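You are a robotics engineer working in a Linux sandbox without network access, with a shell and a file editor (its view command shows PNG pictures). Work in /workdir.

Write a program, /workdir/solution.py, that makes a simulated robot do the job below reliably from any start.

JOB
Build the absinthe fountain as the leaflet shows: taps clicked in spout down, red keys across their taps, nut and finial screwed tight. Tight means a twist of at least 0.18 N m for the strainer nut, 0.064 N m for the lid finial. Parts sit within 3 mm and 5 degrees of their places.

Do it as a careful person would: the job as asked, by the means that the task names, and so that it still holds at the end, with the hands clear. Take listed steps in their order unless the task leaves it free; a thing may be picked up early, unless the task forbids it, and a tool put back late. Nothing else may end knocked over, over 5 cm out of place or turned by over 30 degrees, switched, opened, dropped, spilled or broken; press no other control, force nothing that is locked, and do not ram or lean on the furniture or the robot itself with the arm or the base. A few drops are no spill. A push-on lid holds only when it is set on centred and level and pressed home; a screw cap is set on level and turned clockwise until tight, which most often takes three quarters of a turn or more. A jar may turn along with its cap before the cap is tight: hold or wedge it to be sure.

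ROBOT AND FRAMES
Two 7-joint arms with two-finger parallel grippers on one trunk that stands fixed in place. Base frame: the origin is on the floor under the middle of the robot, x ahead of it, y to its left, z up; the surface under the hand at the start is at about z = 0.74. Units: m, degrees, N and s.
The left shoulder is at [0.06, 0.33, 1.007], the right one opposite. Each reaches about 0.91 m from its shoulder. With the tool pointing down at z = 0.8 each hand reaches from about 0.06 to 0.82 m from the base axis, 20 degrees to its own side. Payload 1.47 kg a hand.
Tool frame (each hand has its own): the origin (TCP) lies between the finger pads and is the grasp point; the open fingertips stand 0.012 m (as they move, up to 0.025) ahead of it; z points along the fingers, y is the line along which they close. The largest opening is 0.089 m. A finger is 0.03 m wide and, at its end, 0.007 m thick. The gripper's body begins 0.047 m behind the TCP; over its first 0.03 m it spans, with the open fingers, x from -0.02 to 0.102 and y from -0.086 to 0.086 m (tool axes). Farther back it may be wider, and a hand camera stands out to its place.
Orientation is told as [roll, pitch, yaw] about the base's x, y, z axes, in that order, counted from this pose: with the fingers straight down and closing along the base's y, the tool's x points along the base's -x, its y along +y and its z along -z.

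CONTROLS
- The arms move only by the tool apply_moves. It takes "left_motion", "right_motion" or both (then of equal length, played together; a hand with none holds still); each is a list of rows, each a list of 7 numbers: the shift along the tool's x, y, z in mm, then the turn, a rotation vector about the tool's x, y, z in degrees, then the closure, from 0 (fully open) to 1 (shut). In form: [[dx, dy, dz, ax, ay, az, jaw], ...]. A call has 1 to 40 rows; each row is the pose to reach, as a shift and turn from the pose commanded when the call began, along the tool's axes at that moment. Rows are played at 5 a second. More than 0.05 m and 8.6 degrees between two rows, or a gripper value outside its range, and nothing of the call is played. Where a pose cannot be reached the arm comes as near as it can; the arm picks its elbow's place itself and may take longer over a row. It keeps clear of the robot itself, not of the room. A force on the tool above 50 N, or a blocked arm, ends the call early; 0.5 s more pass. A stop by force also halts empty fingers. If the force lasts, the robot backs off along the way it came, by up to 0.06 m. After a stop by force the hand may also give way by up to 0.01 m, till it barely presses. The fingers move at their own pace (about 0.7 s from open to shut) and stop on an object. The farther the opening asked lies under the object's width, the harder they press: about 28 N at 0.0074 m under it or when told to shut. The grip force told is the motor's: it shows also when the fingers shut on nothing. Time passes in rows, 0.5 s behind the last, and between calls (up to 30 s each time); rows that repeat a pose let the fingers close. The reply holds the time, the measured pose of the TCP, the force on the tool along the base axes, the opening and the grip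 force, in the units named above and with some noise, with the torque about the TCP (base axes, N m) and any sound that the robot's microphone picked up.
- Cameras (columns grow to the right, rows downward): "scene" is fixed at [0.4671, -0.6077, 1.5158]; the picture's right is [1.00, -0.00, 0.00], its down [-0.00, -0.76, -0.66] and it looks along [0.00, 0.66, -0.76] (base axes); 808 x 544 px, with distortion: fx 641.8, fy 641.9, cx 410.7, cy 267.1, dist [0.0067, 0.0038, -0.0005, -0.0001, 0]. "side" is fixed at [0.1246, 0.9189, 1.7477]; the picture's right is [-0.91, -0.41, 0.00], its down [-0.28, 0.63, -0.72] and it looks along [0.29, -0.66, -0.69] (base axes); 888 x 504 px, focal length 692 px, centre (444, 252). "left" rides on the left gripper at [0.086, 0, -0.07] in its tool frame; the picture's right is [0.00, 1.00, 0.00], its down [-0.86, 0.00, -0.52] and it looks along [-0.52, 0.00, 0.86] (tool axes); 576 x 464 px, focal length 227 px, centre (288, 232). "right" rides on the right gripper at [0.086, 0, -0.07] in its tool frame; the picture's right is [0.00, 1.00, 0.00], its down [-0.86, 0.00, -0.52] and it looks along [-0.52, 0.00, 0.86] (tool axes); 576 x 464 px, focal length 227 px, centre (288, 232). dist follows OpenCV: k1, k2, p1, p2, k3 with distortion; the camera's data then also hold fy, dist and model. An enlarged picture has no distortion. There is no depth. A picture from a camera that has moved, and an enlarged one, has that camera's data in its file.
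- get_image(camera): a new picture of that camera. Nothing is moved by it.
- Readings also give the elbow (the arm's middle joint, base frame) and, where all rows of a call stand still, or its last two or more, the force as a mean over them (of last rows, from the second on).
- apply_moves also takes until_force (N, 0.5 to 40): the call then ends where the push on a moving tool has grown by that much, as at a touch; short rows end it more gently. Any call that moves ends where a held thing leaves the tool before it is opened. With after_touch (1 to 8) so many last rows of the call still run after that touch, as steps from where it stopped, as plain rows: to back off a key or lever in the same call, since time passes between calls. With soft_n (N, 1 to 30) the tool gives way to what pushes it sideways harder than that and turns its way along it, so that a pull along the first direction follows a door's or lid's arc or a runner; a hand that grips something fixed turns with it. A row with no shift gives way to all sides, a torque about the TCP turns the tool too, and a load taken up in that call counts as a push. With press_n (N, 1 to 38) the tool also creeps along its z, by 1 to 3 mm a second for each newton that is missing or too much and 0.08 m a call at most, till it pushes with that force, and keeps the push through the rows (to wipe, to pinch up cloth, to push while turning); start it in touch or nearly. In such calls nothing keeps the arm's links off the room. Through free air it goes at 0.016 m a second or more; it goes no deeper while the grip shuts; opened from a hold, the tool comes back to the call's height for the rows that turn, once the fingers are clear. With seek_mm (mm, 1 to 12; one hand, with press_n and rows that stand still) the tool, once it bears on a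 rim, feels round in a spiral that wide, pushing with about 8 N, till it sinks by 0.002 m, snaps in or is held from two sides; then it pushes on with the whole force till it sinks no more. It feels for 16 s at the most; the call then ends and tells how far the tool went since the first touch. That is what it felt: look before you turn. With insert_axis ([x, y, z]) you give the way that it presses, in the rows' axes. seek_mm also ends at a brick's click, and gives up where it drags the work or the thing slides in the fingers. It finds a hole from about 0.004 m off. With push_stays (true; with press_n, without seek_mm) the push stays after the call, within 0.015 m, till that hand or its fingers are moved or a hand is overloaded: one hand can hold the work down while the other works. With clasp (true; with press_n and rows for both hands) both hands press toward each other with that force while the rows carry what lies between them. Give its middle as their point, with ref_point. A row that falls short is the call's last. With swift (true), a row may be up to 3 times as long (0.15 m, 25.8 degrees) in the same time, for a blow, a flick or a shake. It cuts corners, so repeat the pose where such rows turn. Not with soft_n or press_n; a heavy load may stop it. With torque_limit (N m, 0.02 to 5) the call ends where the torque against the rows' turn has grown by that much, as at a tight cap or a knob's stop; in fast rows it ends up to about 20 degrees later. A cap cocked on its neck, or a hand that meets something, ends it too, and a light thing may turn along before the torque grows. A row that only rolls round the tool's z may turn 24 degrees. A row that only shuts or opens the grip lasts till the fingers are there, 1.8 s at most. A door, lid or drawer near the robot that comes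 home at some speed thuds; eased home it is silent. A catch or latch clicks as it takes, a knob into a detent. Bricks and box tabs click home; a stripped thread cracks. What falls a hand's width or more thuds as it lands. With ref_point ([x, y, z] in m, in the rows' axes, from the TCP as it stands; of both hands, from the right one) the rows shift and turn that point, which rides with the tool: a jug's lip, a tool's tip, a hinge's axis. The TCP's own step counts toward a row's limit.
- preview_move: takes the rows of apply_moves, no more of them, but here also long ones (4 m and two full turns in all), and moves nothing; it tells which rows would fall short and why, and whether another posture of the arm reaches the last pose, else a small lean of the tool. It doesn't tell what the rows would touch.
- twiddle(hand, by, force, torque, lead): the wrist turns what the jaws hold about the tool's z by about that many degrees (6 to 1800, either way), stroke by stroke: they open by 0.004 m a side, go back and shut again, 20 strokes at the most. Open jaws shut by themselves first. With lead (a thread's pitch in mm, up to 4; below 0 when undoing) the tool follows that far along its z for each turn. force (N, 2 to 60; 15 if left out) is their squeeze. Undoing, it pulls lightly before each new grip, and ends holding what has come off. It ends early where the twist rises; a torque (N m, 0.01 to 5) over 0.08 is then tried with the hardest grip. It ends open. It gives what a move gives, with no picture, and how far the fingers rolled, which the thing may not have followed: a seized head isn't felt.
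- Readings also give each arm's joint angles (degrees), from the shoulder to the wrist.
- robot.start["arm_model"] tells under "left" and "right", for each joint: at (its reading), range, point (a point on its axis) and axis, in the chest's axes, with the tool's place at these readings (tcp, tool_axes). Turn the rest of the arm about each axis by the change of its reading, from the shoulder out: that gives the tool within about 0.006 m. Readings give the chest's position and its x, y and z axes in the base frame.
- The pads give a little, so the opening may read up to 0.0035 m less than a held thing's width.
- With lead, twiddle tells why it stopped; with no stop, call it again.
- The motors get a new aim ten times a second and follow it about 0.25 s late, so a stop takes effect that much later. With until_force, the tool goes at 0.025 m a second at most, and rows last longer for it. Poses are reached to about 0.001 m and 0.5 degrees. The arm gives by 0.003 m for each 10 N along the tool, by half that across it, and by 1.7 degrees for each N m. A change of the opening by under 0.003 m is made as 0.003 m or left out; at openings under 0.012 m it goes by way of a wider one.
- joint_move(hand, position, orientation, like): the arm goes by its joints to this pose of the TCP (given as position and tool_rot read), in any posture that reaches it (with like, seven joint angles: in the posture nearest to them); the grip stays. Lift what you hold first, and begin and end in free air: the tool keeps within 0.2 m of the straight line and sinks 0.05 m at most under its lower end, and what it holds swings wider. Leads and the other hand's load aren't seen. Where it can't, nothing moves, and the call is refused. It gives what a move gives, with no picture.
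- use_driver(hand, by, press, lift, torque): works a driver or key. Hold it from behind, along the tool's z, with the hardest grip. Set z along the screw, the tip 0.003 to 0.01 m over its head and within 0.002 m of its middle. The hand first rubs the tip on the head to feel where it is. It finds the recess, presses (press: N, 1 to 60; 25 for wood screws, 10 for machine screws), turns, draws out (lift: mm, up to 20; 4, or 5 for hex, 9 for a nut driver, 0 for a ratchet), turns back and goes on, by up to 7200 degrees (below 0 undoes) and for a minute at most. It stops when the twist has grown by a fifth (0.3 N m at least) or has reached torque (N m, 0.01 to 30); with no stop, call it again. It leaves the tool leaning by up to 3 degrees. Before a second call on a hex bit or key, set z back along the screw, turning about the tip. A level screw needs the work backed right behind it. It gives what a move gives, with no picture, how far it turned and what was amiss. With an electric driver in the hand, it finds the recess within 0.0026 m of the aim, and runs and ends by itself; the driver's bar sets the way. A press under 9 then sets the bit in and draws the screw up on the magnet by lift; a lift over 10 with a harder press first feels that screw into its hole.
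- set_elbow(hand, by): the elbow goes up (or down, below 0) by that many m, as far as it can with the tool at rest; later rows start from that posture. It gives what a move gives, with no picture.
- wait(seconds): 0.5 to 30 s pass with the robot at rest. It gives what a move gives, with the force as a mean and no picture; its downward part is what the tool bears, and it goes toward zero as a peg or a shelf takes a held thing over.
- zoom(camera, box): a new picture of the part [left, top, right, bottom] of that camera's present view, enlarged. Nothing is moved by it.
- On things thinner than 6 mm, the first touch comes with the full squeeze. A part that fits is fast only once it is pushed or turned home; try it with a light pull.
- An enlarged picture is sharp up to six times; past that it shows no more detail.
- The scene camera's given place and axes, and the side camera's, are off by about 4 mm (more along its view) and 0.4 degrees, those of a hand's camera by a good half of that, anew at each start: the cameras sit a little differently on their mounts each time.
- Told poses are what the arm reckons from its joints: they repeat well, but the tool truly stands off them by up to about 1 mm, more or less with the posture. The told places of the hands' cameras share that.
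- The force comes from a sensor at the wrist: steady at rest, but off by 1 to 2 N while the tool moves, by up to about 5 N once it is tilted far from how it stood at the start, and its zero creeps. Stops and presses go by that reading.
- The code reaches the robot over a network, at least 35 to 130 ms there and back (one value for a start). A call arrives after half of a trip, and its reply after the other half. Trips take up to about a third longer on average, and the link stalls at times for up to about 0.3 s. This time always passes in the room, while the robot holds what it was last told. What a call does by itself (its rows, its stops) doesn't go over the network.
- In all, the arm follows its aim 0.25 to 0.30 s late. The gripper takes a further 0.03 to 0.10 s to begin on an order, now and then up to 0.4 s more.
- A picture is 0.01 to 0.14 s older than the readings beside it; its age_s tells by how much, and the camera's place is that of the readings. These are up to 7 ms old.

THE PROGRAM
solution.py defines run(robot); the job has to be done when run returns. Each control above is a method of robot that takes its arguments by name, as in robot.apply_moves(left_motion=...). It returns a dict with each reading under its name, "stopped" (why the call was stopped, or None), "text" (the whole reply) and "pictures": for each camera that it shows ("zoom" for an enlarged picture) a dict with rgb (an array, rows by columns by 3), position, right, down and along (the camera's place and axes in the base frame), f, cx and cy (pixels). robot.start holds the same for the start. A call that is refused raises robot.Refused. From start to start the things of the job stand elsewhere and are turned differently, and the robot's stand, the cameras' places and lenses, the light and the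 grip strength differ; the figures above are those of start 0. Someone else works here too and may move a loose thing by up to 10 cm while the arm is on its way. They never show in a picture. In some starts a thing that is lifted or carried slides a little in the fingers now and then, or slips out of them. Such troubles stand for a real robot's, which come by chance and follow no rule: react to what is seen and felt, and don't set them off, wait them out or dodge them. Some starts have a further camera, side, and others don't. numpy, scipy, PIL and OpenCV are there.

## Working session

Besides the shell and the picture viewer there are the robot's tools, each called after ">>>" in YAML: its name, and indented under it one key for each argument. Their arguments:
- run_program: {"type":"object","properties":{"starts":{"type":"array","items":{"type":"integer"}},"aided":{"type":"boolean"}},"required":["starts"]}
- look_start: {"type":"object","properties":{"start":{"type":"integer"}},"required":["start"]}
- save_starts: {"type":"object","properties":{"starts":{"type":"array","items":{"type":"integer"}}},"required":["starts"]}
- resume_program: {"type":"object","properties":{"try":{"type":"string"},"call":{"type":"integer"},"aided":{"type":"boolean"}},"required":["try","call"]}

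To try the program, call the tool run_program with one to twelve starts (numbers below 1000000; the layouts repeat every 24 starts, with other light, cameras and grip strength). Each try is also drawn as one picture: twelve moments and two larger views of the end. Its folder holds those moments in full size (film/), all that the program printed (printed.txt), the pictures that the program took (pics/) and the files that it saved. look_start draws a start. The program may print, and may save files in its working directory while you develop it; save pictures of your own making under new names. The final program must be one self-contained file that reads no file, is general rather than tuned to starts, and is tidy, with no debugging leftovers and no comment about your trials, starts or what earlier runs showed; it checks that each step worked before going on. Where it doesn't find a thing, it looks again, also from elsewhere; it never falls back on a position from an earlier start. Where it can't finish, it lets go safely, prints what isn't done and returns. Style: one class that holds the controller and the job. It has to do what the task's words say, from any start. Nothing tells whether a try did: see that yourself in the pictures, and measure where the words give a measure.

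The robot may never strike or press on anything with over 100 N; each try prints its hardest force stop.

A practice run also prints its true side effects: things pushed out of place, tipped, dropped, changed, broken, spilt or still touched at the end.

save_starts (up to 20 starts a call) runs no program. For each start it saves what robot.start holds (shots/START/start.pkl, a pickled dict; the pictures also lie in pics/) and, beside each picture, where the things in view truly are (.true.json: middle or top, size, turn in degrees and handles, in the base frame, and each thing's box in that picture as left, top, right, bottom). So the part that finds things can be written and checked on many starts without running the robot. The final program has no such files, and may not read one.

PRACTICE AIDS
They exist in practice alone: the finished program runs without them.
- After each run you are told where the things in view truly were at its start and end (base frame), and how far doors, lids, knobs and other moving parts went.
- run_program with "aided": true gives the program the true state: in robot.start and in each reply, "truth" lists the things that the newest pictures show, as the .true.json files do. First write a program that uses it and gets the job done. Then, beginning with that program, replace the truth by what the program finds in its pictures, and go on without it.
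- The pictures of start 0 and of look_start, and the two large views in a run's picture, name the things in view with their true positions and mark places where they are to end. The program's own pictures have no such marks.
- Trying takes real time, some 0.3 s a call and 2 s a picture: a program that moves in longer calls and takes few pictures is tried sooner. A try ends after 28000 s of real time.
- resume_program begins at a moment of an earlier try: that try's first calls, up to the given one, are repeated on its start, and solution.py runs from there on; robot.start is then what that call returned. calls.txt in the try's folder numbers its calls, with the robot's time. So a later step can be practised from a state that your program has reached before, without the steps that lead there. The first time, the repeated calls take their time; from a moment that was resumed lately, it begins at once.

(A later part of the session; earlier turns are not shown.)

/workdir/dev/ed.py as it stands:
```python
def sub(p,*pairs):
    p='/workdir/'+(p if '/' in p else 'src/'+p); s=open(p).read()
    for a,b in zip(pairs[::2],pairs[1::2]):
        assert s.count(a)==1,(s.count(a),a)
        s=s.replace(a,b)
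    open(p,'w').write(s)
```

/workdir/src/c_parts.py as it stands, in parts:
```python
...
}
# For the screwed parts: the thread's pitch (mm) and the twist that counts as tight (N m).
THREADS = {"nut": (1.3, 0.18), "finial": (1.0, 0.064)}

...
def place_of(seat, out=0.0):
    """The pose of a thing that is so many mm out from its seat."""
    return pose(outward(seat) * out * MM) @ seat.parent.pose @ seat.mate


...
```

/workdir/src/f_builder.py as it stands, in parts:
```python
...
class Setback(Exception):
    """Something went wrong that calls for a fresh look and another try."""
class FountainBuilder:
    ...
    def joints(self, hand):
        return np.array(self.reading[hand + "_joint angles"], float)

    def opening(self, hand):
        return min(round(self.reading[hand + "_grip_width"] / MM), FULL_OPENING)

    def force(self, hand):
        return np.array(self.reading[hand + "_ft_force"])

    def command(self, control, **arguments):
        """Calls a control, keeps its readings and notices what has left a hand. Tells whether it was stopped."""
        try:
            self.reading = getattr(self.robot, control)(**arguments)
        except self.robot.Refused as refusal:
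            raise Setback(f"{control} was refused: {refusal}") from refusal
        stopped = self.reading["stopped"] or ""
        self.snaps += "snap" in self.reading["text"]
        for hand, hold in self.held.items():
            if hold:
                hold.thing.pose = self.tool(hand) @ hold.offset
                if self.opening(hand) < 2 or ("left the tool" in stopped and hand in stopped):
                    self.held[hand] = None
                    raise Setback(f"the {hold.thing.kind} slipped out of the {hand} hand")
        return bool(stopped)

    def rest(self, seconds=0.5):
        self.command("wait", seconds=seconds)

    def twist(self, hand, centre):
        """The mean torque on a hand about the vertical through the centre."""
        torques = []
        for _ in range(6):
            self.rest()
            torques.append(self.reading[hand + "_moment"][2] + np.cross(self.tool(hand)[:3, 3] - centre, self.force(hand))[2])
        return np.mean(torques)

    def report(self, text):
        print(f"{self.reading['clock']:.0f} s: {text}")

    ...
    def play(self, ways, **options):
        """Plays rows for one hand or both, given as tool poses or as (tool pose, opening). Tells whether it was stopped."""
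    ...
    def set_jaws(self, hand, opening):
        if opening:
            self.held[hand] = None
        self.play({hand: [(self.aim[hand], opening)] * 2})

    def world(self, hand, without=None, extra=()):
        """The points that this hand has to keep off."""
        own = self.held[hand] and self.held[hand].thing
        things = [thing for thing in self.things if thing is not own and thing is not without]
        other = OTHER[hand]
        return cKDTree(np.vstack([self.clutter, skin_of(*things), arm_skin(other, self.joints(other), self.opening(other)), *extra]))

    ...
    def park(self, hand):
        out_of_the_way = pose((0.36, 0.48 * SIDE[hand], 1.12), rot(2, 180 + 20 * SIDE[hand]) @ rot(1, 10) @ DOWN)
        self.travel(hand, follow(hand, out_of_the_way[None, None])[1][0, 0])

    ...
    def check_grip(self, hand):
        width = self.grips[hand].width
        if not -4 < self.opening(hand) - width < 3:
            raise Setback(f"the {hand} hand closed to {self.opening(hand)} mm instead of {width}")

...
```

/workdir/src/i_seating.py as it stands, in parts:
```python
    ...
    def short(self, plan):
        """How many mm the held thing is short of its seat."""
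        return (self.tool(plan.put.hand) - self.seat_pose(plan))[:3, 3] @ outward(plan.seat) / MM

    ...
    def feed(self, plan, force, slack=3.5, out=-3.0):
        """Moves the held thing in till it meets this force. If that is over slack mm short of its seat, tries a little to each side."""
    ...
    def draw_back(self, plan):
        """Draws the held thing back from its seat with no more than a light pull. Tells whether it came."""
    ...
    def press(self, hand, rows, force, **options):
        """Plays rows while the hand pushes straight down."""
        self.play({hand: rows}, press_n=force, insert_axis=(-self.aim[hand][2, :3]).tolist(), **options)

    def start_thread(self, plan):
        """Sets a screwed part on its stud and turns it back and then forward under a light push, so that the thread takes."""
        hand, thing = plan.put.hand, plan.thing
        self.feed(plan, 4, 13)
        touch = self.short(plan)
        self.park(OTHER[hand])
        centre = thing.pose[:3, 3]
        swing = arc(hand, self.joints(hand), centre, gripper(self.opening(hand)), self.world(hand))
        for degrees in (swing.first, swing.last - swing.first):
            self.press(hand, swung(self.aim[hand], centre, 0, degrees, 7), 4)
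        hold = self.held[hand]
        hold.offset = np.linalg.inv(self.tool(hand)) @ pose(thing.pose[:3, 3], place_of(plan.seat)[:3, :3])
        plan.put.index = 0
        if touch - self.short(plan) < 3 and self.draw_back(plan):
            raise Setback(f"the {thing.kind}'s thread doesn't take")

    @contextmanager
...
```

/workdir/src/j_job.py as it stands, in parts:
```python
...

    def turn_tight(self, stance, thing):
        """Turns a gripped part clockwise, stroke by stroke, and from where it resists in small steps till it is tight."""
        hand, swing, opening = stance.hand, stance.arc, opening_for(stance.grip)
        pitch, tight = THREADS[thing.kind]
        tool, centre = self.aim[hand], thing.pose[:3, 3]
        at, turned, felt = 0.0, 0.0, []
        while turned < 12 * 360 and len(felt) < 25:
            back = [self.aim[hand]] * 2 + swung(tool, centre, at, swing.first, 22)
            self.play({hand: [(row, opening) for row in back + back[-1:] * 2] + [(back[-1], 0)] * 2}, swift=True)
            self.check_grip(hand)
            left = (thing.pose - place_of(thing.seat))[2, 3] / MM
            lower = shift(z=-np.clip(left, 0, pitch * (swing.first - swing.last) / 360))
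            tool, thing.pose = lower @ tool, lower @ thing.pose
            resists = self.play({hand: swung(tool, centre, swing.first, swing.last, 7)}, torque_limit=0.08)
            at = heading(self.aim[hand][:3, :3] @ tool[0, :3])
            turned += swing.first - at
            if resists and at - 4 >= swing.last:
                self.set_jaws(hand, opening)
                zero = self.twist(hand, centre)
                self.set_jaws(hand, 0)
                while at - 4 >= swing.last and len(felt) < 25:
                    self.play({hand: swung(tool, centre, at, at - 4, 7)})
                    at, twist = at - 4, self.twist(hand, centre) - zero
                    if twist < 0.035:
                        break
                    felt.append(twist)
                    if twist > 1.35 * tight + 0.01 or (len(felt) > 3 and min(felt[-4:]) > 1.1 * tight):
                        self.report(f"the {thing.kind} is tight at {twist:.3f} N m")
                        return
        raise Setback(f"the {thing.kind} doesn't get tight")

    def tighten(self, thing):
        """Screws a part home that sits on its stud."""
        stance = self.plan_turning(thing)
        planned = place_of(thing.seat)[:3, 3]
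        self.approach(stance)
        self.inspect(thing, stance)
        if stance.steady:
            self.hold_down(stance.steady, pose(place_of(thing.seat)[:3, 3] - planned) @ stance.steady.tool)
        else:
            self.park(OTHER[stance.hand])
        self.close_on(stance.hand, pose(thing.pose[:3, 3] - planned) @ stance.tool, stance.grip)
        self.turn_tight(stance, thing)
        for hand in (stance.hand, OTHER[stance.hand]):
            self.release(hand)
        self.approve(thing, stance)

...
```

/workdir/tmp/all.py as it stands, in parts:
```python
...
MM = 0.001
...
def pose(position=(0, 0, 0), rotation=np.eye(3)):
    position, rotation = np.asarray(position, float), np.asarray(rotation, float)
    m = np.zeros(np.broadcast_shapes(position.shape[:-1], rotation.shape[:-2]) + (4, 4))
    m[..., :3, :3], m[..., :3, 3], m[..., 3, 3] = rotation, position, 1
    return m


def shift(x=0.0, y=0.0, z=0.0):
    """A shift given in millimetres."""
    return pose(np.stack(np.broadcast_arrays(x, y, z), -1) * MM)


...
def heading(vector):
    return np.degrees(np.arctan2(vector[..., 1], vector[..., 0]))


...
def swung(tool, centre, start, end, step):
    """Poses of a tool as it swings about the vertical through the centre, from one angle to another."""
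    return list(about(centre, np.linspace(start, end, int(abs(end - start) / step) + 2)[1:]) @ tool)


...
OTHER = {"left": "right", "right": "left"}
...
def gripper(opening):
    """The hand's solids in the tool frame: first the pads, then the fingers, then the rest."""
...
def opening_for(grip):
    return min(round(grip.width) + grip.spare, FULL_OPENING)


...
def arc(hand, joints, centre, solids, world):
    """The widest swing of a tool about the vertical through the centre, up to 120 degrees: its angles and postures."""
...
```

```bash
cd /workdir && cat > tmp/e1.py <<'EOF'
import re
p='/workdir/src/j_job.py'; s=open(p).read()
a=s.index("    def turn_tight("); b=s.index("    def tighten(")
s=s[:a]+'''    def turn_tight(self, stance, thing):
        """Turns a gripped part clockwise, stroke by stroke, till it is tight. The stroke that draws it home goes through in one."""
        hand, swing, thread = stance.hand, stance.arc, THREADS[thing.kind]
        tool, at, met, zeros = self.aim[hand], 0.0, False, []

        def jaws(opening):
            """Opens or shuts the jaws; the axis of the strokes gives way to the force that the grip brings."""
            before = self.force(hand)
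            self.set_jaws(hand, opening)
            return pose(0.15 * MM * (before - self.force(hand)) * (1 if opening else -1))

        for _ in range(int(720 * thread.turns / (swing.first - swing.last)) + 8):
            ahead = 360 * thread.turns - thing.turned
            home = met or -15 < ahead < 30
            by = min(swing.first - swing.last, thread.past + (-0.5 * thread.past if met else ahead) if home else ahead - 25 if ahead > 0 else 360)
            if at - by < swing.last or not home:
                change = jaws(opening_for(stance.grip))
                zeros.append(self.twist(hand, thing))
                self.play({hand: swung(tool, thing.pose[:3, 3], at, swing.first, 22)}, swift=True)
                zeros.append(self.twist(hand, thing))
                change, at = jaws(0) @ change, swing.first
                tool, thing.pose = change @ tool, change @ thing.pose
                self.check_grip(hand)
            lower = shift(z=-thread.pitch * np.clip(ahead, 0, by) / 360)
            tool, thing.pose = lower @ tool, lower @ thing.pose
            options = {"swift": True} if home else {"torque_limit": 1.2 * thread.tight}
            stopped = self.play({hand: swung(tool, thing.pose[:3, 3], at, at - by, 22 if home else 8.4)}, **options)
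            reached, twist = heading(self.aim[hand][:3, :3] @ tool[0, :3]), self.twist(hand, thing) - np.mean(zeros)
            thing.turned, at = thing.turned + at - reached, reached
            if home and twist > 1.1 * thread.tight + 0.025:
                self.report(f"the {thing.kind} is tight at {twist:.2f} N m")
                return
            met = stopped or twist > 0.3 * thread.tight + 0.025
        raise Setback(f"the {thing.kind} doesn't get tight")

'''+s[b:]
open(p,'w').write(s)
EOF
python3 tmp/e1.py; cd dev && python3 - <<'EOF'
from ed import sub
sub('f_builder.py','''    def twist(self, hand, centre):
        """The mean torque on a hand about the vertical through the centre."""
        torques = []
        for _ in range(6):
            self.rest()
            torques.append(self.reading[hand + "_moment"][2] + np.cross(self.tool(hand)[:3, 3] - centre, self.force(hand))[2])
        return np.mean(torques)

''','')
sub('f_builder.py','''    def command(self, control''','''    def twist(self, hand, thing):
        """The torque on a hand about the axis of an upright thing."""
        return self.reading[hand + "_moment"][2] + np.cross((self.tool(hand) - thing.pose)[:3, 3], self.force(hand))[2]

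    def command(self, control''')
sub('c_parts.py','''# For the screwed parts: the thread's pitch (mm) and the twist that counts as tight (N m).
THREADS = {"nut": (1.3, 0.18), "finial": (1.0, 0.064)}''','''# For the screwed parts: the pitch (mm), the turns down to the seat, the degrees past it to tighten, and the twist that counts as tight (N m).
THREADS = {"nut": Record(pitch=1.1, turns=6, past=36, tight=0.18), "finial": Record(pitch=1.0, turns=4, past=24, tight=0.064)}''')
sub('i_seating.py','''        """Sets a screwed part on its stud and turns it back and then forward under a light push, so that the thread takes."""
        hand, thing = plan.put.hand, plan.thing
        self.feed(plan, 4, 13)
        touch = self.short(plan)
        self.park(OTHER[hand])
        centre = thing.pose[:3, 3]
        swing = arc(hand, self.joints(hand), centre, gripper(self.opening(hand)), self.world(hand))
        for degrees in (swing.first, swing.last - swing.first):
            self.press(hand, swung(self.aim[hand], centre, 0, degrees, 7), 4)
        hold = self.held[hand]
        hold.offset = np.linalg.inv(self.tool(hand)) @ pose(thing.pose[:3, 3], place_of(plan.seat)[:3, :3])
        plan.put.index = 0
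        if touch - self.short(plan) < 3 and self.draw_back(plan):
            raise Setback(f"the {thing.kind}'s thread doesn't take")
''','''        """Sets a screwed part on its stud and gives it a first turn under a light push, so that the thread takes."""
        hand, thing = plan.put.hand, plan.thing
        self.feed(plan, 4, 13)
        self.park(OTHER[hand])
        centre = thing.pose[:3, 3]
        swing = arc(hand, self.joints(hand), centre, gripper(self.opening(hand)), self.world(hand))
        thing.turned = min(-swing.last, 30)
        self.press(hand, [self.aim[hand]] * 5, 4)
        self.press(hand, swung(self.aim[hand], centre, 0, -thing.turned, 7), 4)
        self.held[hand].offset = np.linalg.inv(self.tool(hand)) @ pose(thing.pose[:3, 3], place_of(plan.seat)[:3, :3])
        plan.put.index = 0
        if plan.seat.parent is self.foot and self.draw_back(plan):
            raise Setback(f"the {thing.kind}'s thread doesn't take")
''')
EOF
cd ..; grep -n "def swung" -A8 src/*.py; grep -n "def between(" -A10 src/*.py; grep -n "def difference" -A6 src/*.py;  grep -n "def recognise" -A45 src/d_wide.py; grep -n "def make_body" -A10 src/d_vision.py
```

```text
src/a_geometry.py:82:def swung(tool, centre, start, end, step):
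src/a_geometry.py-83-    """Poses of a tool as it swings about the vertical through the centre, from one angle to another."""
src/a_geometry.py-84-    return list(about(centre, np.linspace(start, end, int(abs(end - start) / step) + 2)[1:]) @ tool)
src/a_geometry.py-85-
src/a_geometry.py-86-
src/a_geometry.py-87-def between(a, b, step, swing):
src/a_geometry.py-88-    """Poses along the straight way from a to b, at most step (m) and swing (degrees) apart."""
src/a_geometry.py-89-    d, r = difference(a, b)
src/a_geometry.py-90-    n = max(1, int(np.ceil(max(np.linalg.norm(d) / step, np.linalg.norm(r) / swing) - 1e-6)))
src/a_geometry.py:87:def between(a, b, step, swing):
src/a_geometry.py-88-    """Poses along the straight way from a to b, at most step (m) and swing (degrees) apart."""
src/a_geometry.py-89-    d, r = difference(a, b)
src/a_geometry.py-90-    n = max(1, int(np.ceil(max(np.linalg.norm(d) / step, np.linalg.norm(r) / swing) - 1e-6)))
src/a_geometry.py-91-    t = np.arange(1, n + 1)[:, None] / n
src/a_geometry.py-92-    return a @ pose(d * t, Rotation.from_rotvec(r * t, degrees=True).as_matrix())
src/a_geometry.py-93-
src/a_geometry.py-94-
src/a_geometry.py-95-# ---------------------------------------------------------------- solids: boxes and cone frustums
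src/a_geometry.py-96-
src/a_geometry.py-97-# "joins" holds the slope of the surface that goes on smoothly at either end, or SHARP where there is an edge.
src/a_geometry.py:71:def difference(a, b):
src/a_geometry.py-72-    """Shift (m) and rotation vector (degrees) that lead from pose a to pose b, in a's axes."""
src/a_geometry.py-73-    d = np.linalg.inv(a) @ b
src/a_geometry.py-74-    return d[:3, 3], Rotation.from_matrix(d[:3, :3]).as_rotvec(degrees=True)
src/a_geometry.py-75-
src/a_geometry.py-76-
src/a_geometry.py-77-def about(point, degrees):
183:def recognise(views, area, known):
184-    """The things on the table besides the known ones; each keeps the other poses that it may be in as rivals."""
185-    def cover(things):
186-        for view in views:
187-            view.open &= uncovered(view, solids_of(*things))
188-            view.blockers = join(view.blockers, opaque(solids_of(*things)))
189-
190-    def choose(found, count):
191-        for _ in range(count):
192-            best = max(found, key=lambda thing: thing.score, default=None)
193-            if best and best.score > 0.3:
194-                near = [np.linalg.norm(middle(thing) - middle(best)) < 20 * MM + 0.3 * np.ptp(SKINS[best.kind]) for thing in found]
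195-                best.rivals = [thing.pose for thing, close in zip(found, near)
196-                               if close and thing is not best and thing.score > 0.6 * best.score]
197-                found = [thing for thing, close in zip(found, near) if not close]
198-                things.append(best)
199-                if best.kind != "tap holder":
200-                    cover([best])
201-
202-    def lacking(kind):
203-        return COUNT.get(kind, 1) - sum(thing.kind == kind for thing in known + things)
204-
205-    things = []
206-    for view in views:
207-        view.open, view.blockers = uncovered(view, view.hands), view.hands
208-    follow_foot(views, area, known)
209-    cover(known)
210-    for kind in RESTS:
211-        if lacking(kind):
212-            choose(candidates(views, kind, area, lacking(kind)), lacking(kind))
213-        if things and things[-1].kind == kind == "tap holder":
214-            holder = things[-1]
215-            choose(taps_in(views, holder), lacking("tap"))
216-            cover([holder])
217-    return things
69:def make_body(solids, at, shifts, turns, axes=np.eye(3), pivot=None):
70-    """Solids to be fitted; shifts (mm) and turns (degrees) tell how unsure the pose is along and about the axes."""
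71-    freedom = np.kron(np.eye(2), axes) * np.r_[np.ones(3) * shifts * MM, np.radians(np.ones(3) * turns)]
72-    pivot = solids["frame"][:, :3, 3].mean(0) if pivot is None else pivot
73-    return Record(solids=solids, pose=at, freedom=freedom, pivot=pivot, moved=np.zeros(6), quality=0.0, seen=0)
74-
75-
76-def best_guess(traces, levers, blurs, guesses, random):
77-    """The amounts of the free motions that put most edge points on picture edges, found by improving on the guesses."""
78-    count = sum(map(len, levers))
79-    for blur in blurs:
```

```bash
cd /workdir && sed -n 1,140p src/e_planning.py
```

```text
# ---------------------------------------------------------------- planning: room, grips and routes

AMPLE = 15 * MM
BACK_OFF = 60.0
LIFT = [Z * 45 * MM]
# Shut fingers that lie just over the lid's shoulder, ready to hold it down.
PRESSES = [Record(tool=shift(43, 0, 30) @ turn(1, lean) @ pose(rotation=DOWN) @ turn(2, roll) @ shift(z=-fingertip(0)), width=0, spare=0, cost=0)
           for lean, roll in product((60, 70, 80), (-90, 90))]


def room_for(solids, world):
    """How far the solids stay from the world's points, up to an ample distance."""
    centres, radii = solids["frame"][:, :3, 3], np.linalg.norm(half_sizes(solids), axis=1) + AMPLE
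    close = world.query(centres, distance_upper_bound=radii.max())[0] < radii
    if not close.any():
        return AMPLE
    near = np.unique(np.concatenate(world.query_ball_point(centres[close], radii[close], return_sorted=False)))
    return min(AMPLE, distance(solids[close], world.data[near]).min())


def room(hand, joints, solids, world):
    """How far an arm, with these solids on its tool, stays from the world and the table."""
    tool, elbow, wrist = forward(hand, joints)
    centres, radii = arm_balls(tool, elbow, wrist)
    solids = moved(tool, solids)
    gaps = np.minimum(world.query(centres, distance_upper_bound=0.12)[0], centres[:, 2] - TABLE) - radii
    return min(gaps.min(), lowest(solids).min() - TABLE, room_for(solids, world))


def crowding(gap):
    """The cost of having little room."""
    return np.inf if gap < MM else 2 * (1 - gap / AMPLE) ** 2 + 2 * MM / gap


def cheapest(bounds, evaluate, tries=np.inf):
    """The cheapest of some options; evaluate(i) gives option i or None, and costs no less than bounds[i]."""
    best = None
    for count, i in enumerate(np.argsort(bounds)):
        if count >= tries or not bounds[i] < (best.cost if best else np.inf):
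            break
        option = evaluate(i)
        if option and option.cost < (best.cost if best else np.inf):
            best = option
    return best


def struck(points, leaning, offsets, low, high, margin):
    """For each offset (aside, past) of the pads in a leaning frame, whether they meet points that lie low to high mm to a side."""
    x, y, z = apply(np.linalg.inv(leaning), points).T / MM
    near = (np.abs(y) > low) & (np.abs(y) < high) & (z > -40) & (z < 20) & (np.abs(x) < 32)
    return ((np.abs(x[near] - offsets[:, :1]) < 16 + margin) & (z[near] < offsets[:, 1:] + margin)).any(1)


@lru_cache(None)
def grip_choices(kind, awkward=False):
    """For each pinch and lean of the hand, the grips that the kind's own shape allows, best first."""
    choices, pinches = [], AWKWARD_PINCHES.get(kind, []) if awkward else PINCHES[kind]
    for (frame, width, depth), lean in product(pinches, np.arange(-180, 180, 5 if kind == "tap" else 10)):
        leaning = frame @ pose(rotation=DOWN) @ turn(1, lean)
        offsets = np.array(list(product(np.arange(-13, 13.1), np.arange(2, depth + 0.1))))
        if kind != "bowl":
            offsets = offsets[~struck(SKINS[kind], leaning, offsets, width / 2 + 1, width / 2 + 8, 0.4)]
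        aside, past = offsets.T
        costs = 4 / np.minimum(15 - np.abs(aside), past) + np.abs(aside) / 20 + (depth - past) / 20
        order = np.argsort(costs)
        tools = leaning @ shift(aside, 0, past - fingertip(width))
        choices.append(Record(leaning=leaning, width=width, offsets=offsets[order], tools=tools[order],
                              grips=[Record(tool=tools[i], width=width, spare=14, cost=costs[i]) for i in order]))
    return [choice for choice in choices if choice.grips]


def grips(kind, places, supports, awkward=False):
    """The best grip for each pinch and lean with which the pads clear the table and the supports at all the places."""
    best = []
    for choice in grip_choices(kind, awkward):
        tools = np.array(places)[:, None] @ choice.tools
        tips = tools[..., 2, :] @ shift([-16, -16, 16, 16], np.array([-1, 1, -1, 1]) * (choice.width / 2 + 14), fingertip(choice.width))[:, :, 3].T
        usable = ((tips.min(-1) > TABLE + 1.3 * MM) & (tools[..., 2, 2] < 0)).all(0)
        for place in places if usable.any() else ():
            usable &= ~struck(supports, place @ choice.leaning, choice.offsets, choice.width / 2 - 1.5, choice.width / 2 + 15, 1.5)
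        if usable.any():
            best.append(choice.grips[usable.argmax()])
    return best


def opening_for(grip):
    return min(round(grip.width) + grip.spare, FULL_OPENING)


def stances(hand, chosen, places, leads, world):
    """For each grip that can be used at one of the places, the cheapest way to stand so, by the grip's id.

    The hand must be able to back off along its fingers, and to carry the thing along the leads (shifts in the room).
    """
    tools = places[None] @ np.array([grip.tool for grip in chosen]).reshape(-1, 1, 4, 4)
    g, p = np.nonzero(tools[..., 2, 2] < -0.1)
    if not len(g):
        return {}
    ways = np.stack([tools[g, p], tools[g, p] @ shift(z=-25), tools[g, p] @ shift(z=-BACK_OFF)]
                    + [pose(lead) @ tools[g, p] for lead in leads], 1)
    strain, joints = follow(hand, ways)
    strain += 0.7 * (1 + ways[:, 0, 2, 2])

    def evaluate(i):
        solids = gripper(opening_for(chosen[g[i]]))
        gaps = []
        for q in joints[i]:
            gaps.append(room(hand, q, solids, world))
            if gaps[-1] < MM:
                return None
        body = room(hand, joints[i, 0], solids[12:], world)
        return Record(cost=strain[i] + crowding(min(gaps)) / 3 + crowding(body - 3 * MM) + crowding(gaps[2] - 4 * MM),
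                      hand=hand, grip=chosen[g[i]], index=p[i], joints=joints[i], tool=ways[i, 0])

    found = [cheapest(np.where(g == k, strain, np.inf), evaluate, 8) for k in np.unique(g)]
    return {(hand, id(stance.grip)): stance for stance in found if stance}


def swept(stance):
    """Points on the arm in each posture of a stance."""
    return [arm_skin(stance.hand, joints, opening_for(stance.grip)) for joints in stance.joints]


def pairs(picks, puts):
    """The plans that use the same hand and grip at both ends."""
    return [Record(pick=pick, put=puts[key], cost=pick.grip.cost + pick.cost + puts[key].cost)
            for key, pick in picks.items() if key in puts]


def grips_of(found):
    """The different grips that these stances use."""
    return list({id(stance.grip): stance.grip for stance in found}.values())


def easiest(found):
    """The stance with the least cost, counting that of its grip; None if there is none."""
    return min(found, key=lambda stance: stance.cost + stance.grip.cost, default=None)
```

```bash
cd /workdir && sed -n 1,68p src/d_vision.py; sed -n 100,145p src/d_vision.py; grep -n "^def \|^[A-Z_]* =" src/d_wide.py; grep -n "def classify" -A22 src/d_wide.py
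```

```text
# ---------------------------------------------------------------- fitting solids to pictures

def make_view(picture, camera, blockers):
    """A picture as log-chroma and log-brightness, with its camera's pose and what stands in the way."""
    r, g, b = np.moveaxis(np.log(cv2.GaussianBlur(picture["rgb"].astype(np.float32), (0, 0), 0.8) + 10), -1, 0)
    return Record(colours=np.dstack([r - g, b - g, (r + g + b) / 5]), camera=camera, eye=camera[:3, 3], f=picture["f"],
                  centre=np.array([picture["cx"], picture["cy"]]) - 0.5, blockers=blockers)


def project(view, points):
    p = (points - view.eye) @ view.camera[:3, :3]
    return (p[..., :2] / np.maximum(p[..., 2:], 1e-3) * view.f + view.centre).astype(np.float32)


def sample(image, pixels):
    """The image's values at these pixels, zero outside of it."""
    values = ndimage.map_coordinates
    if image.ndim == 2:
        return values(image, [pixels[..., 1], pixels[..., 0]], order=1, output=np.float32)
    return np.stack([sample(image[..., i], pixels) for i in range(image.shape[2])], -1)


def in_picture(view, points, border=3):
    pixels = project(view, points)
    return ((pixels > border) & (pixels < np.array(view.colours.shape[1::-1]) - 1 - border)).all(-1)


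def trace(view, solids, blockers, reach):
    """The strongest picture edges within reach of each visible point on the solids' edges."""
    pixel = np.linalg.norm(solids["frame"][:, :3, 3].mean(0) - view.eye) / view.f
    points, tangents = edges(solids, view.eye, max(8 * pixel, MM) if pixel < 0.4 * MM else 3 * pixel)
    normals = np.cross(unit(points - view.eye), tangents)
    keep = in_picture(view, points) & (np.linalg.norm(normals, axis=1) > 0.25)
    keep[keep] = ~hidden(blockers, view.eye, points[keep], 0.3 * MM)
    points, tangents, normals = points[keep], tangents[keep], unit(normals[keep])
    n = int(reach / pixel) + 6
    across = points[:, None] + normals[:, None] * (np.arange(-n, n + 1) * pixel)[:, None]
    colours = sum(sample(view.colours, project(view, across + tangents[:, None] * k * pixel)) for k in (-2, 0, 2)) / 3
    change = np.linalg.norm(colours[:, 2:] - colours[:, :-2], axis=-1)
    left, middle, right = change[:, :-2], change[:, 1:-1], change[:, 2:]
    height = (change - ndimage.grey_opening(change, (1, 9)))[:, 1:-1]
    height *= (middle >= left) & (middle > right) & in_picture(view, across[:, 2:-2], 5)
    place = np.arange(2 - n, n - 1) + (right - left) / (2 * np.maximum(2 * middle - left - right, 1e-6))
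    best = np.argsort(-height, axis=1)[:, :5]
    height = np.take_along_axis(height, best, 1)
    return Record(points=points, normals=normals, pixel=pixel, offsets=np.take_along_axis(place, best, 1) * pixel,
                  strengths=height ** 2 / (height ** 2 + 0.04 ** 2))


def agreement(found, shifts, blur):
    """How well each picture edge agrees with model edges that are shifted along their normals."""
    return found.strengths * np.exp(-0.5 * ((shifts[..., None] - found.offsets) / np.hypot(blur, found.pixel)) ** 2)


def leverage(found, body):
    """How far each edge point moves along its normal for each of the body's free motions."""
    arm = found.points - apply(body.pose, body.pivot)
    return np.hstack([found.normals, np.cross(arm, found.normals)]) @ body.freedom


def nudge(body, amounts):
    motion, pivot = body.freedom @ amounts, apply(body.pose, body.pivot)
    body.pose = pose(pivot + motion[:3], Rotation.from_rotvec(motion[3:]).as_matrix()) @ pose(-pivot) @ body.pose
    body.moved = body.moved + amounts


        radius = np.linalg.norm(surface(body.solids, 10 * MM) - body.pivot, axis=1).max()
        reach = 2.5 * spread * np.hypot(np.abs(body.freedom[:3]).max(), 0.7 * radius * np.abs(body.freedom[3:]).max())
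        traces = look(body, np.clip(reach, 3 * MM, 25 * MM))
        nudge(body, best_guess(traces, [leverage(found, body) for found in traces], np.geomspace(max(reach / 8, coarse), fine, 5),
                               random.normal(size=(1200, 6)) * 1.2 * spread, random))

    drifts = np.zeros((len(views), 3))
    random = np.random.default_rng(0)
    for body in bodies:
        place(body, 1, max(slack, 0.3 * MM), max(slack / 2, 0.3 * MM))
    if slack and len(views) > 1:
        for j, traces in enumerate(zip(*[look(body, 3 * slack) for body in bodies])):
            drifts[j] = slack * best_guess(traces, [found.normals * slack for found in traces], np.geomspace(slack / 2, 0.3 * MM, 3),
                                           random.normal(size=(600, 3)), random)
        for body in bodies:
            body.pose = pose(drifts[0]) @ body.pose
        drifts -= drifts[0].copy()
        for body in bodies:
            place(body, 0.4, 0.6 * MM, 0.3 * MM)

    size = 6 * len(bodies)
    for blurs in ((1.0, 0.7, 0.5), (0.5, 0.3, 0.2), (0.2, 0.2)):
        rows = []
        for i, body in enumerate(bodies):
            for j, found in enumerate(look(body, 2.5 * blurs[0] * MM)):
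                lever = np.zeros((len(found.points), size + drifts.size))
                lever[:, 6 * i:6 * i + 6] = leverage(found, body)
                lever[:, size + 3 * j:size + 3 * j + 3] = found.normals * slack * (j > 0)
                rows.append((body, found, lever))
        before = np.r_[np.concatenate([body.moved for body in bodies]), drifts.ravel() / (slack + 1e-12)]
        step = np.zeros(len(before))
        for blur in blurs:
            normal, pull = np.eye(len(step)), -before
            for _, found, lever in rows:
                match = agreement(found, lever @ step, blur * MM)
                target = np.take_along_axis(found.offsets, match.argmax(1)[:, None], 1)[:, 0]
                weighted = lever.T * match.max(1) / (0.4 * MM + 2 * found.pixel) ** 2
                normal, pull = normal + weighted @ lever, pull + weighted @ target
            step = np.linalg.solve(normal, pull)
        for i, body in enumerate(bodies):
            nudge(body, step[6 * i:6 * i + 6])
        drifts += step[size:].reshape(-1, 3) * slack
    for body in bodies:
        match = np.concatenate([agreement(found, lever @ step, 0.3 * MM).max(1) for b, found, lever in rows if b is body])
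        body.quality, body.seen = match.sum() / (len(match) + 5), len(match)
    return drifts
6:PALETTE = {
13:COLOUR = {name: i for i, name in enumerate(PALETTE)}
15:WORKSPACE = ((0.25, 1.0), (-0.55, 0.55))
16:NEARBY = np.array([shift(x, y) @ turn(2, a) for x, y, a in product((-1, 0, 1), (-1, 0, 1), (-3, 0, 3))])
19:def classify(view):
30:def uncovered(view, solids):
42:def poll(views, points, colours):
53:def template(solids):
68:def likeness(views, shape, places):
81:def cells(area, step, height):
85:def bare(views, points):
90:def table_top(views):
98:def search(views, kind, area):
124:def find_clutter(views, area, things):
138:def middle(thing):
143:def on_table(thing, unsure, turns):
148:def rate(views, kind, at, likely=1.0):
157:def candidates(views, kind, area, count):
168:def taps_in(views, holder):
173:def follow_foot(views, area, built):
183:def recognise(views, area, known):
19:def classify(view):
20-    """Each pixel's share in each colour of the palette."""
21-    red, blue, light = np.moveaxis(view.colours, -1, 0)
22-    brown = (red > 0.08) & (red < 0.6) & (blue < -0.1) & (blue > -0.7) & (light > 2.2)
23-    colours = view.colours - (np.median(view.colours[brown], axis=0) if brown.any() else 0)
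24-    gaps = np.dstack([np.min([(((colours - sample) / (0.07, 0.1, 0.2)) ** 2).sum(-1) for sample in samples], 0)
25-                      for samples in PALETTE.values()])
26-    shares = np.exp((gaps.min(-1, keepdims=True) - gaps) / 2)
27-    return (shares / shares.sum(-1, keepdims=True)).astype(np.float32)
28-
29-
30-def uncovered(view, solids):
31-    """One where the picture shows none of the solids, zero on them and at its border."""
32-    mask = np.zeros(view.colours.shape[:2], np.uint8)
33-    mask[2:-2, 2:-2] = 1
34-    for solid in solids[(solids["size"] > 0).all(1)]:
35-        points = surface(solid[None], 10 * MM)
36-        points = points[(points - view.eye) @ view.camera[:3, 2] > 5 * MM]
37-        if len(points):
38-            cv2.fillConvexPoly(mask, cv2.convexHull(np.rint(project(view, points)).astype(np.int32)), 0)
39-    return mask
40-
41-
```

```bash
cd /workdir && sed -n 6,13p src/d_wide.py; for s in 1 6 8 11; do grep -B2 -A1 "REFUSED" runs/043_start$s/log.txt | cut -c1-260; echo --; done; grep -n "def route" -A48 src/e_planning.py
```

```text
PALETTE = {
    "wood": [(0, 0, 0), (0, 0, -0.25), (-0.05, 0.1, 0.1), (0.05, -0.08, -0.1)],
    "steel": [(-0.27, 0.32, 0.4), (-0.27, 0.32, -0.1), (-0.18, 0.24, 0), (-0.27, 0.32, -0.5), (-0.15, 0.22, -0.6)],
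    "brass": [(-0.22, 0.05, 0.45), (-0.1, -0.2, 0.25), (-0.03, -0.35, -0.2), (0.1, -0.7, -0.2), (0.25, -1, -0.3)],
    "red": [(0.3, 0.1, -0.1), (0.8, 0.1, -0.3)],
    "green": [(-0.22, -0.02, -0.15), (-0.4, 0.1, -0.25), (-0.7, -0.1, -0.4)],
}
COLOUR = {name: i for i, name in enumerate(PALETTE)}
#413 760.3 apply [(2,[0.0,0.0,0.0,0.0,0.0,-0.0,1.0])]  l p=[375.1,45.2,775.5] r=[0.0,-19.7,0.4] F=[-0.2,0.5,0.3] M=[-0.1,-0.03,-0.03] w=6.0  
#414 762.4 apply [(8,[-15.2,0.0,-42.4,0.0,0.0,-0.0,1.0])]  l p=[374.1,45.5,820.3] r=[0.0,-19.7,0.4] F=[0.2,0.1,0.3] M=[-0.03,0.07,0.0] w=6.0  
#415 joint_move REFUSED it found no way there; nothing moved
== #415 762s SETBACK joint_move was refused: it found no way there; nothing moved
--
#963 1764.4 joint   r p=[523.2,-291.8,848.5] r=[-9.0,-4.8,-91.8] F=[-0.5,0.3,-0.5] M=[-0.03,-0.06,0.0] w=22.0  
#964 1766.3 joint   r p=[379.1,-169.6,828.8] r=[-58.1,-27.1,-153.4] F=[-0.9,0.2,-0.5] M=[-0.01,-0.09,-0.1] w=22.0  
#965 joint_move REFUSED it found no way there; nothing moved
== #965 1766s SETBACK joint_move was refused: it found no way there; nothing moved
--
#472 817.5 joint   r p=[584.2,-75.8,993.0] r=[9.4,-4.5,-95.4] F=[0.2,0.1,0.3] M=[-0.01,0.04,-0.01] w=49.9  
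#473 818.9 joint   r p=[516.9,137.0,910.8] r=[10.2,-19.1,-52.8] F=[0.2,0.7,0.3] M=[-0.08,0.05,-0.05] w=49.9  
#474 joint_move REFUSED it found no way there; nothing moved
== #474 819s SETBACK joint_move was refused: it found no way there; nothing moved
--
#518 960.7 joint   r p=[580.3,-101.4,1025.0] r=[9.0,-4.6,-94.9] F=[0.3,0.1,0.6] M=[-0.01,0.06,-0.02] w=49.9  
#519 962.0 joint   r p=[523.3,125.8,926.6] r=[9.8,-18.7,-53.1] F=[0.0,0.4,0.2] M=[-0.04,-0.01,-0.02] w=49.9  
#520 joint_move REFUSED it found no way there; nothing moved
== #520 962s SETBACK joint_move was refused: it found no way there; nothing moved
--
--
189:def route(hand, start, goal, solids, world, random, spread):
190-    """Postures to pass through from one posture to another, sought so many degrees round the straight way; None if there are none."""
191-    ends = forward(hand, np.array([start, goal]))[0]
192-    spare = np.array([room(hand, q, solids, world) for q in (start, goal)])
193-
194-    def free(joints):
195-        away = np.linalg.norm(forward(hand, joints)[0][:3, 3] - ends[:, :3, 3], axis=1)
196-        return room(hand, joints, solids, world) > min(AMPLE, (spare + 0.1 * away).min()) - 2 * MM
197-
198-    def passable(a, b):
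199-        count = int(np.abs(b - a) @ (1, 1, 0.7, 0.7, 0.4, 0.4, 0.2) / 1.5) + 1
200-        return all(free(a + (b - a) * t) for t in random.permutation(spaced(count, 1)))
201-
202-    if passable(start, goal):
203-        return [goal]
204-    blends = start + (goal - start) * np.clip(random.uniform(-0.4, 1.4, (120, 1)), 0, 1) + random.normal(size=(120, 7)) * spread
205-    tools = forward(hand, blends)[0]
206-    inward = unit((SHOULDER[hand] - tools[:, :3, 3]) * (1, 1, 0))
207-    steps = Z + inward * random.uniform(-0.3, 1, (120, 1)) + random.normal(size=(120, 3)) * 0.4
208-    strain, joints = inverse(hand, pose(steps * random.uniform(0.02, 0.18, (120, 1))) @ tools)
209-    strain += np.abs(joints - blends[:, None]).sum(-1) / 30
210-    nodes = [joints[i, k] for i, k in enumerate(strain.argmin(1)) if strain[i, k] < np.inf]
211-    nodes = np.array([start, goal] + list(filter(free, nodes)))
212-    lengths = np.linalg.norm((nodes[:, None] - nodes) * (2, 2, 1.5, 1.5, 1, 1, 0.5), axis=-1) + 20
213-    checked = set()
214-    for _ in range(300):
215-        before = dijkstra(lengths, indices=0, return_predecessors=True)[1]
216-        if before[1] < 0:
217-            break
218-        path = [1]
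219-        while path[0] != 0:
220-            path.insert(0, before[path[0]])
221-        for a, b in zip(path, path[1:]):
222-            if (a, b) not in checked and not passable(nodes[a], nodes[b]):
223-                lengths[a, b] = lengths[b, a] = 0
224-                break
225-            checked.add((a, b))
226-        else:
227-            return list(nodes[path[1:]])
228-    return None
```

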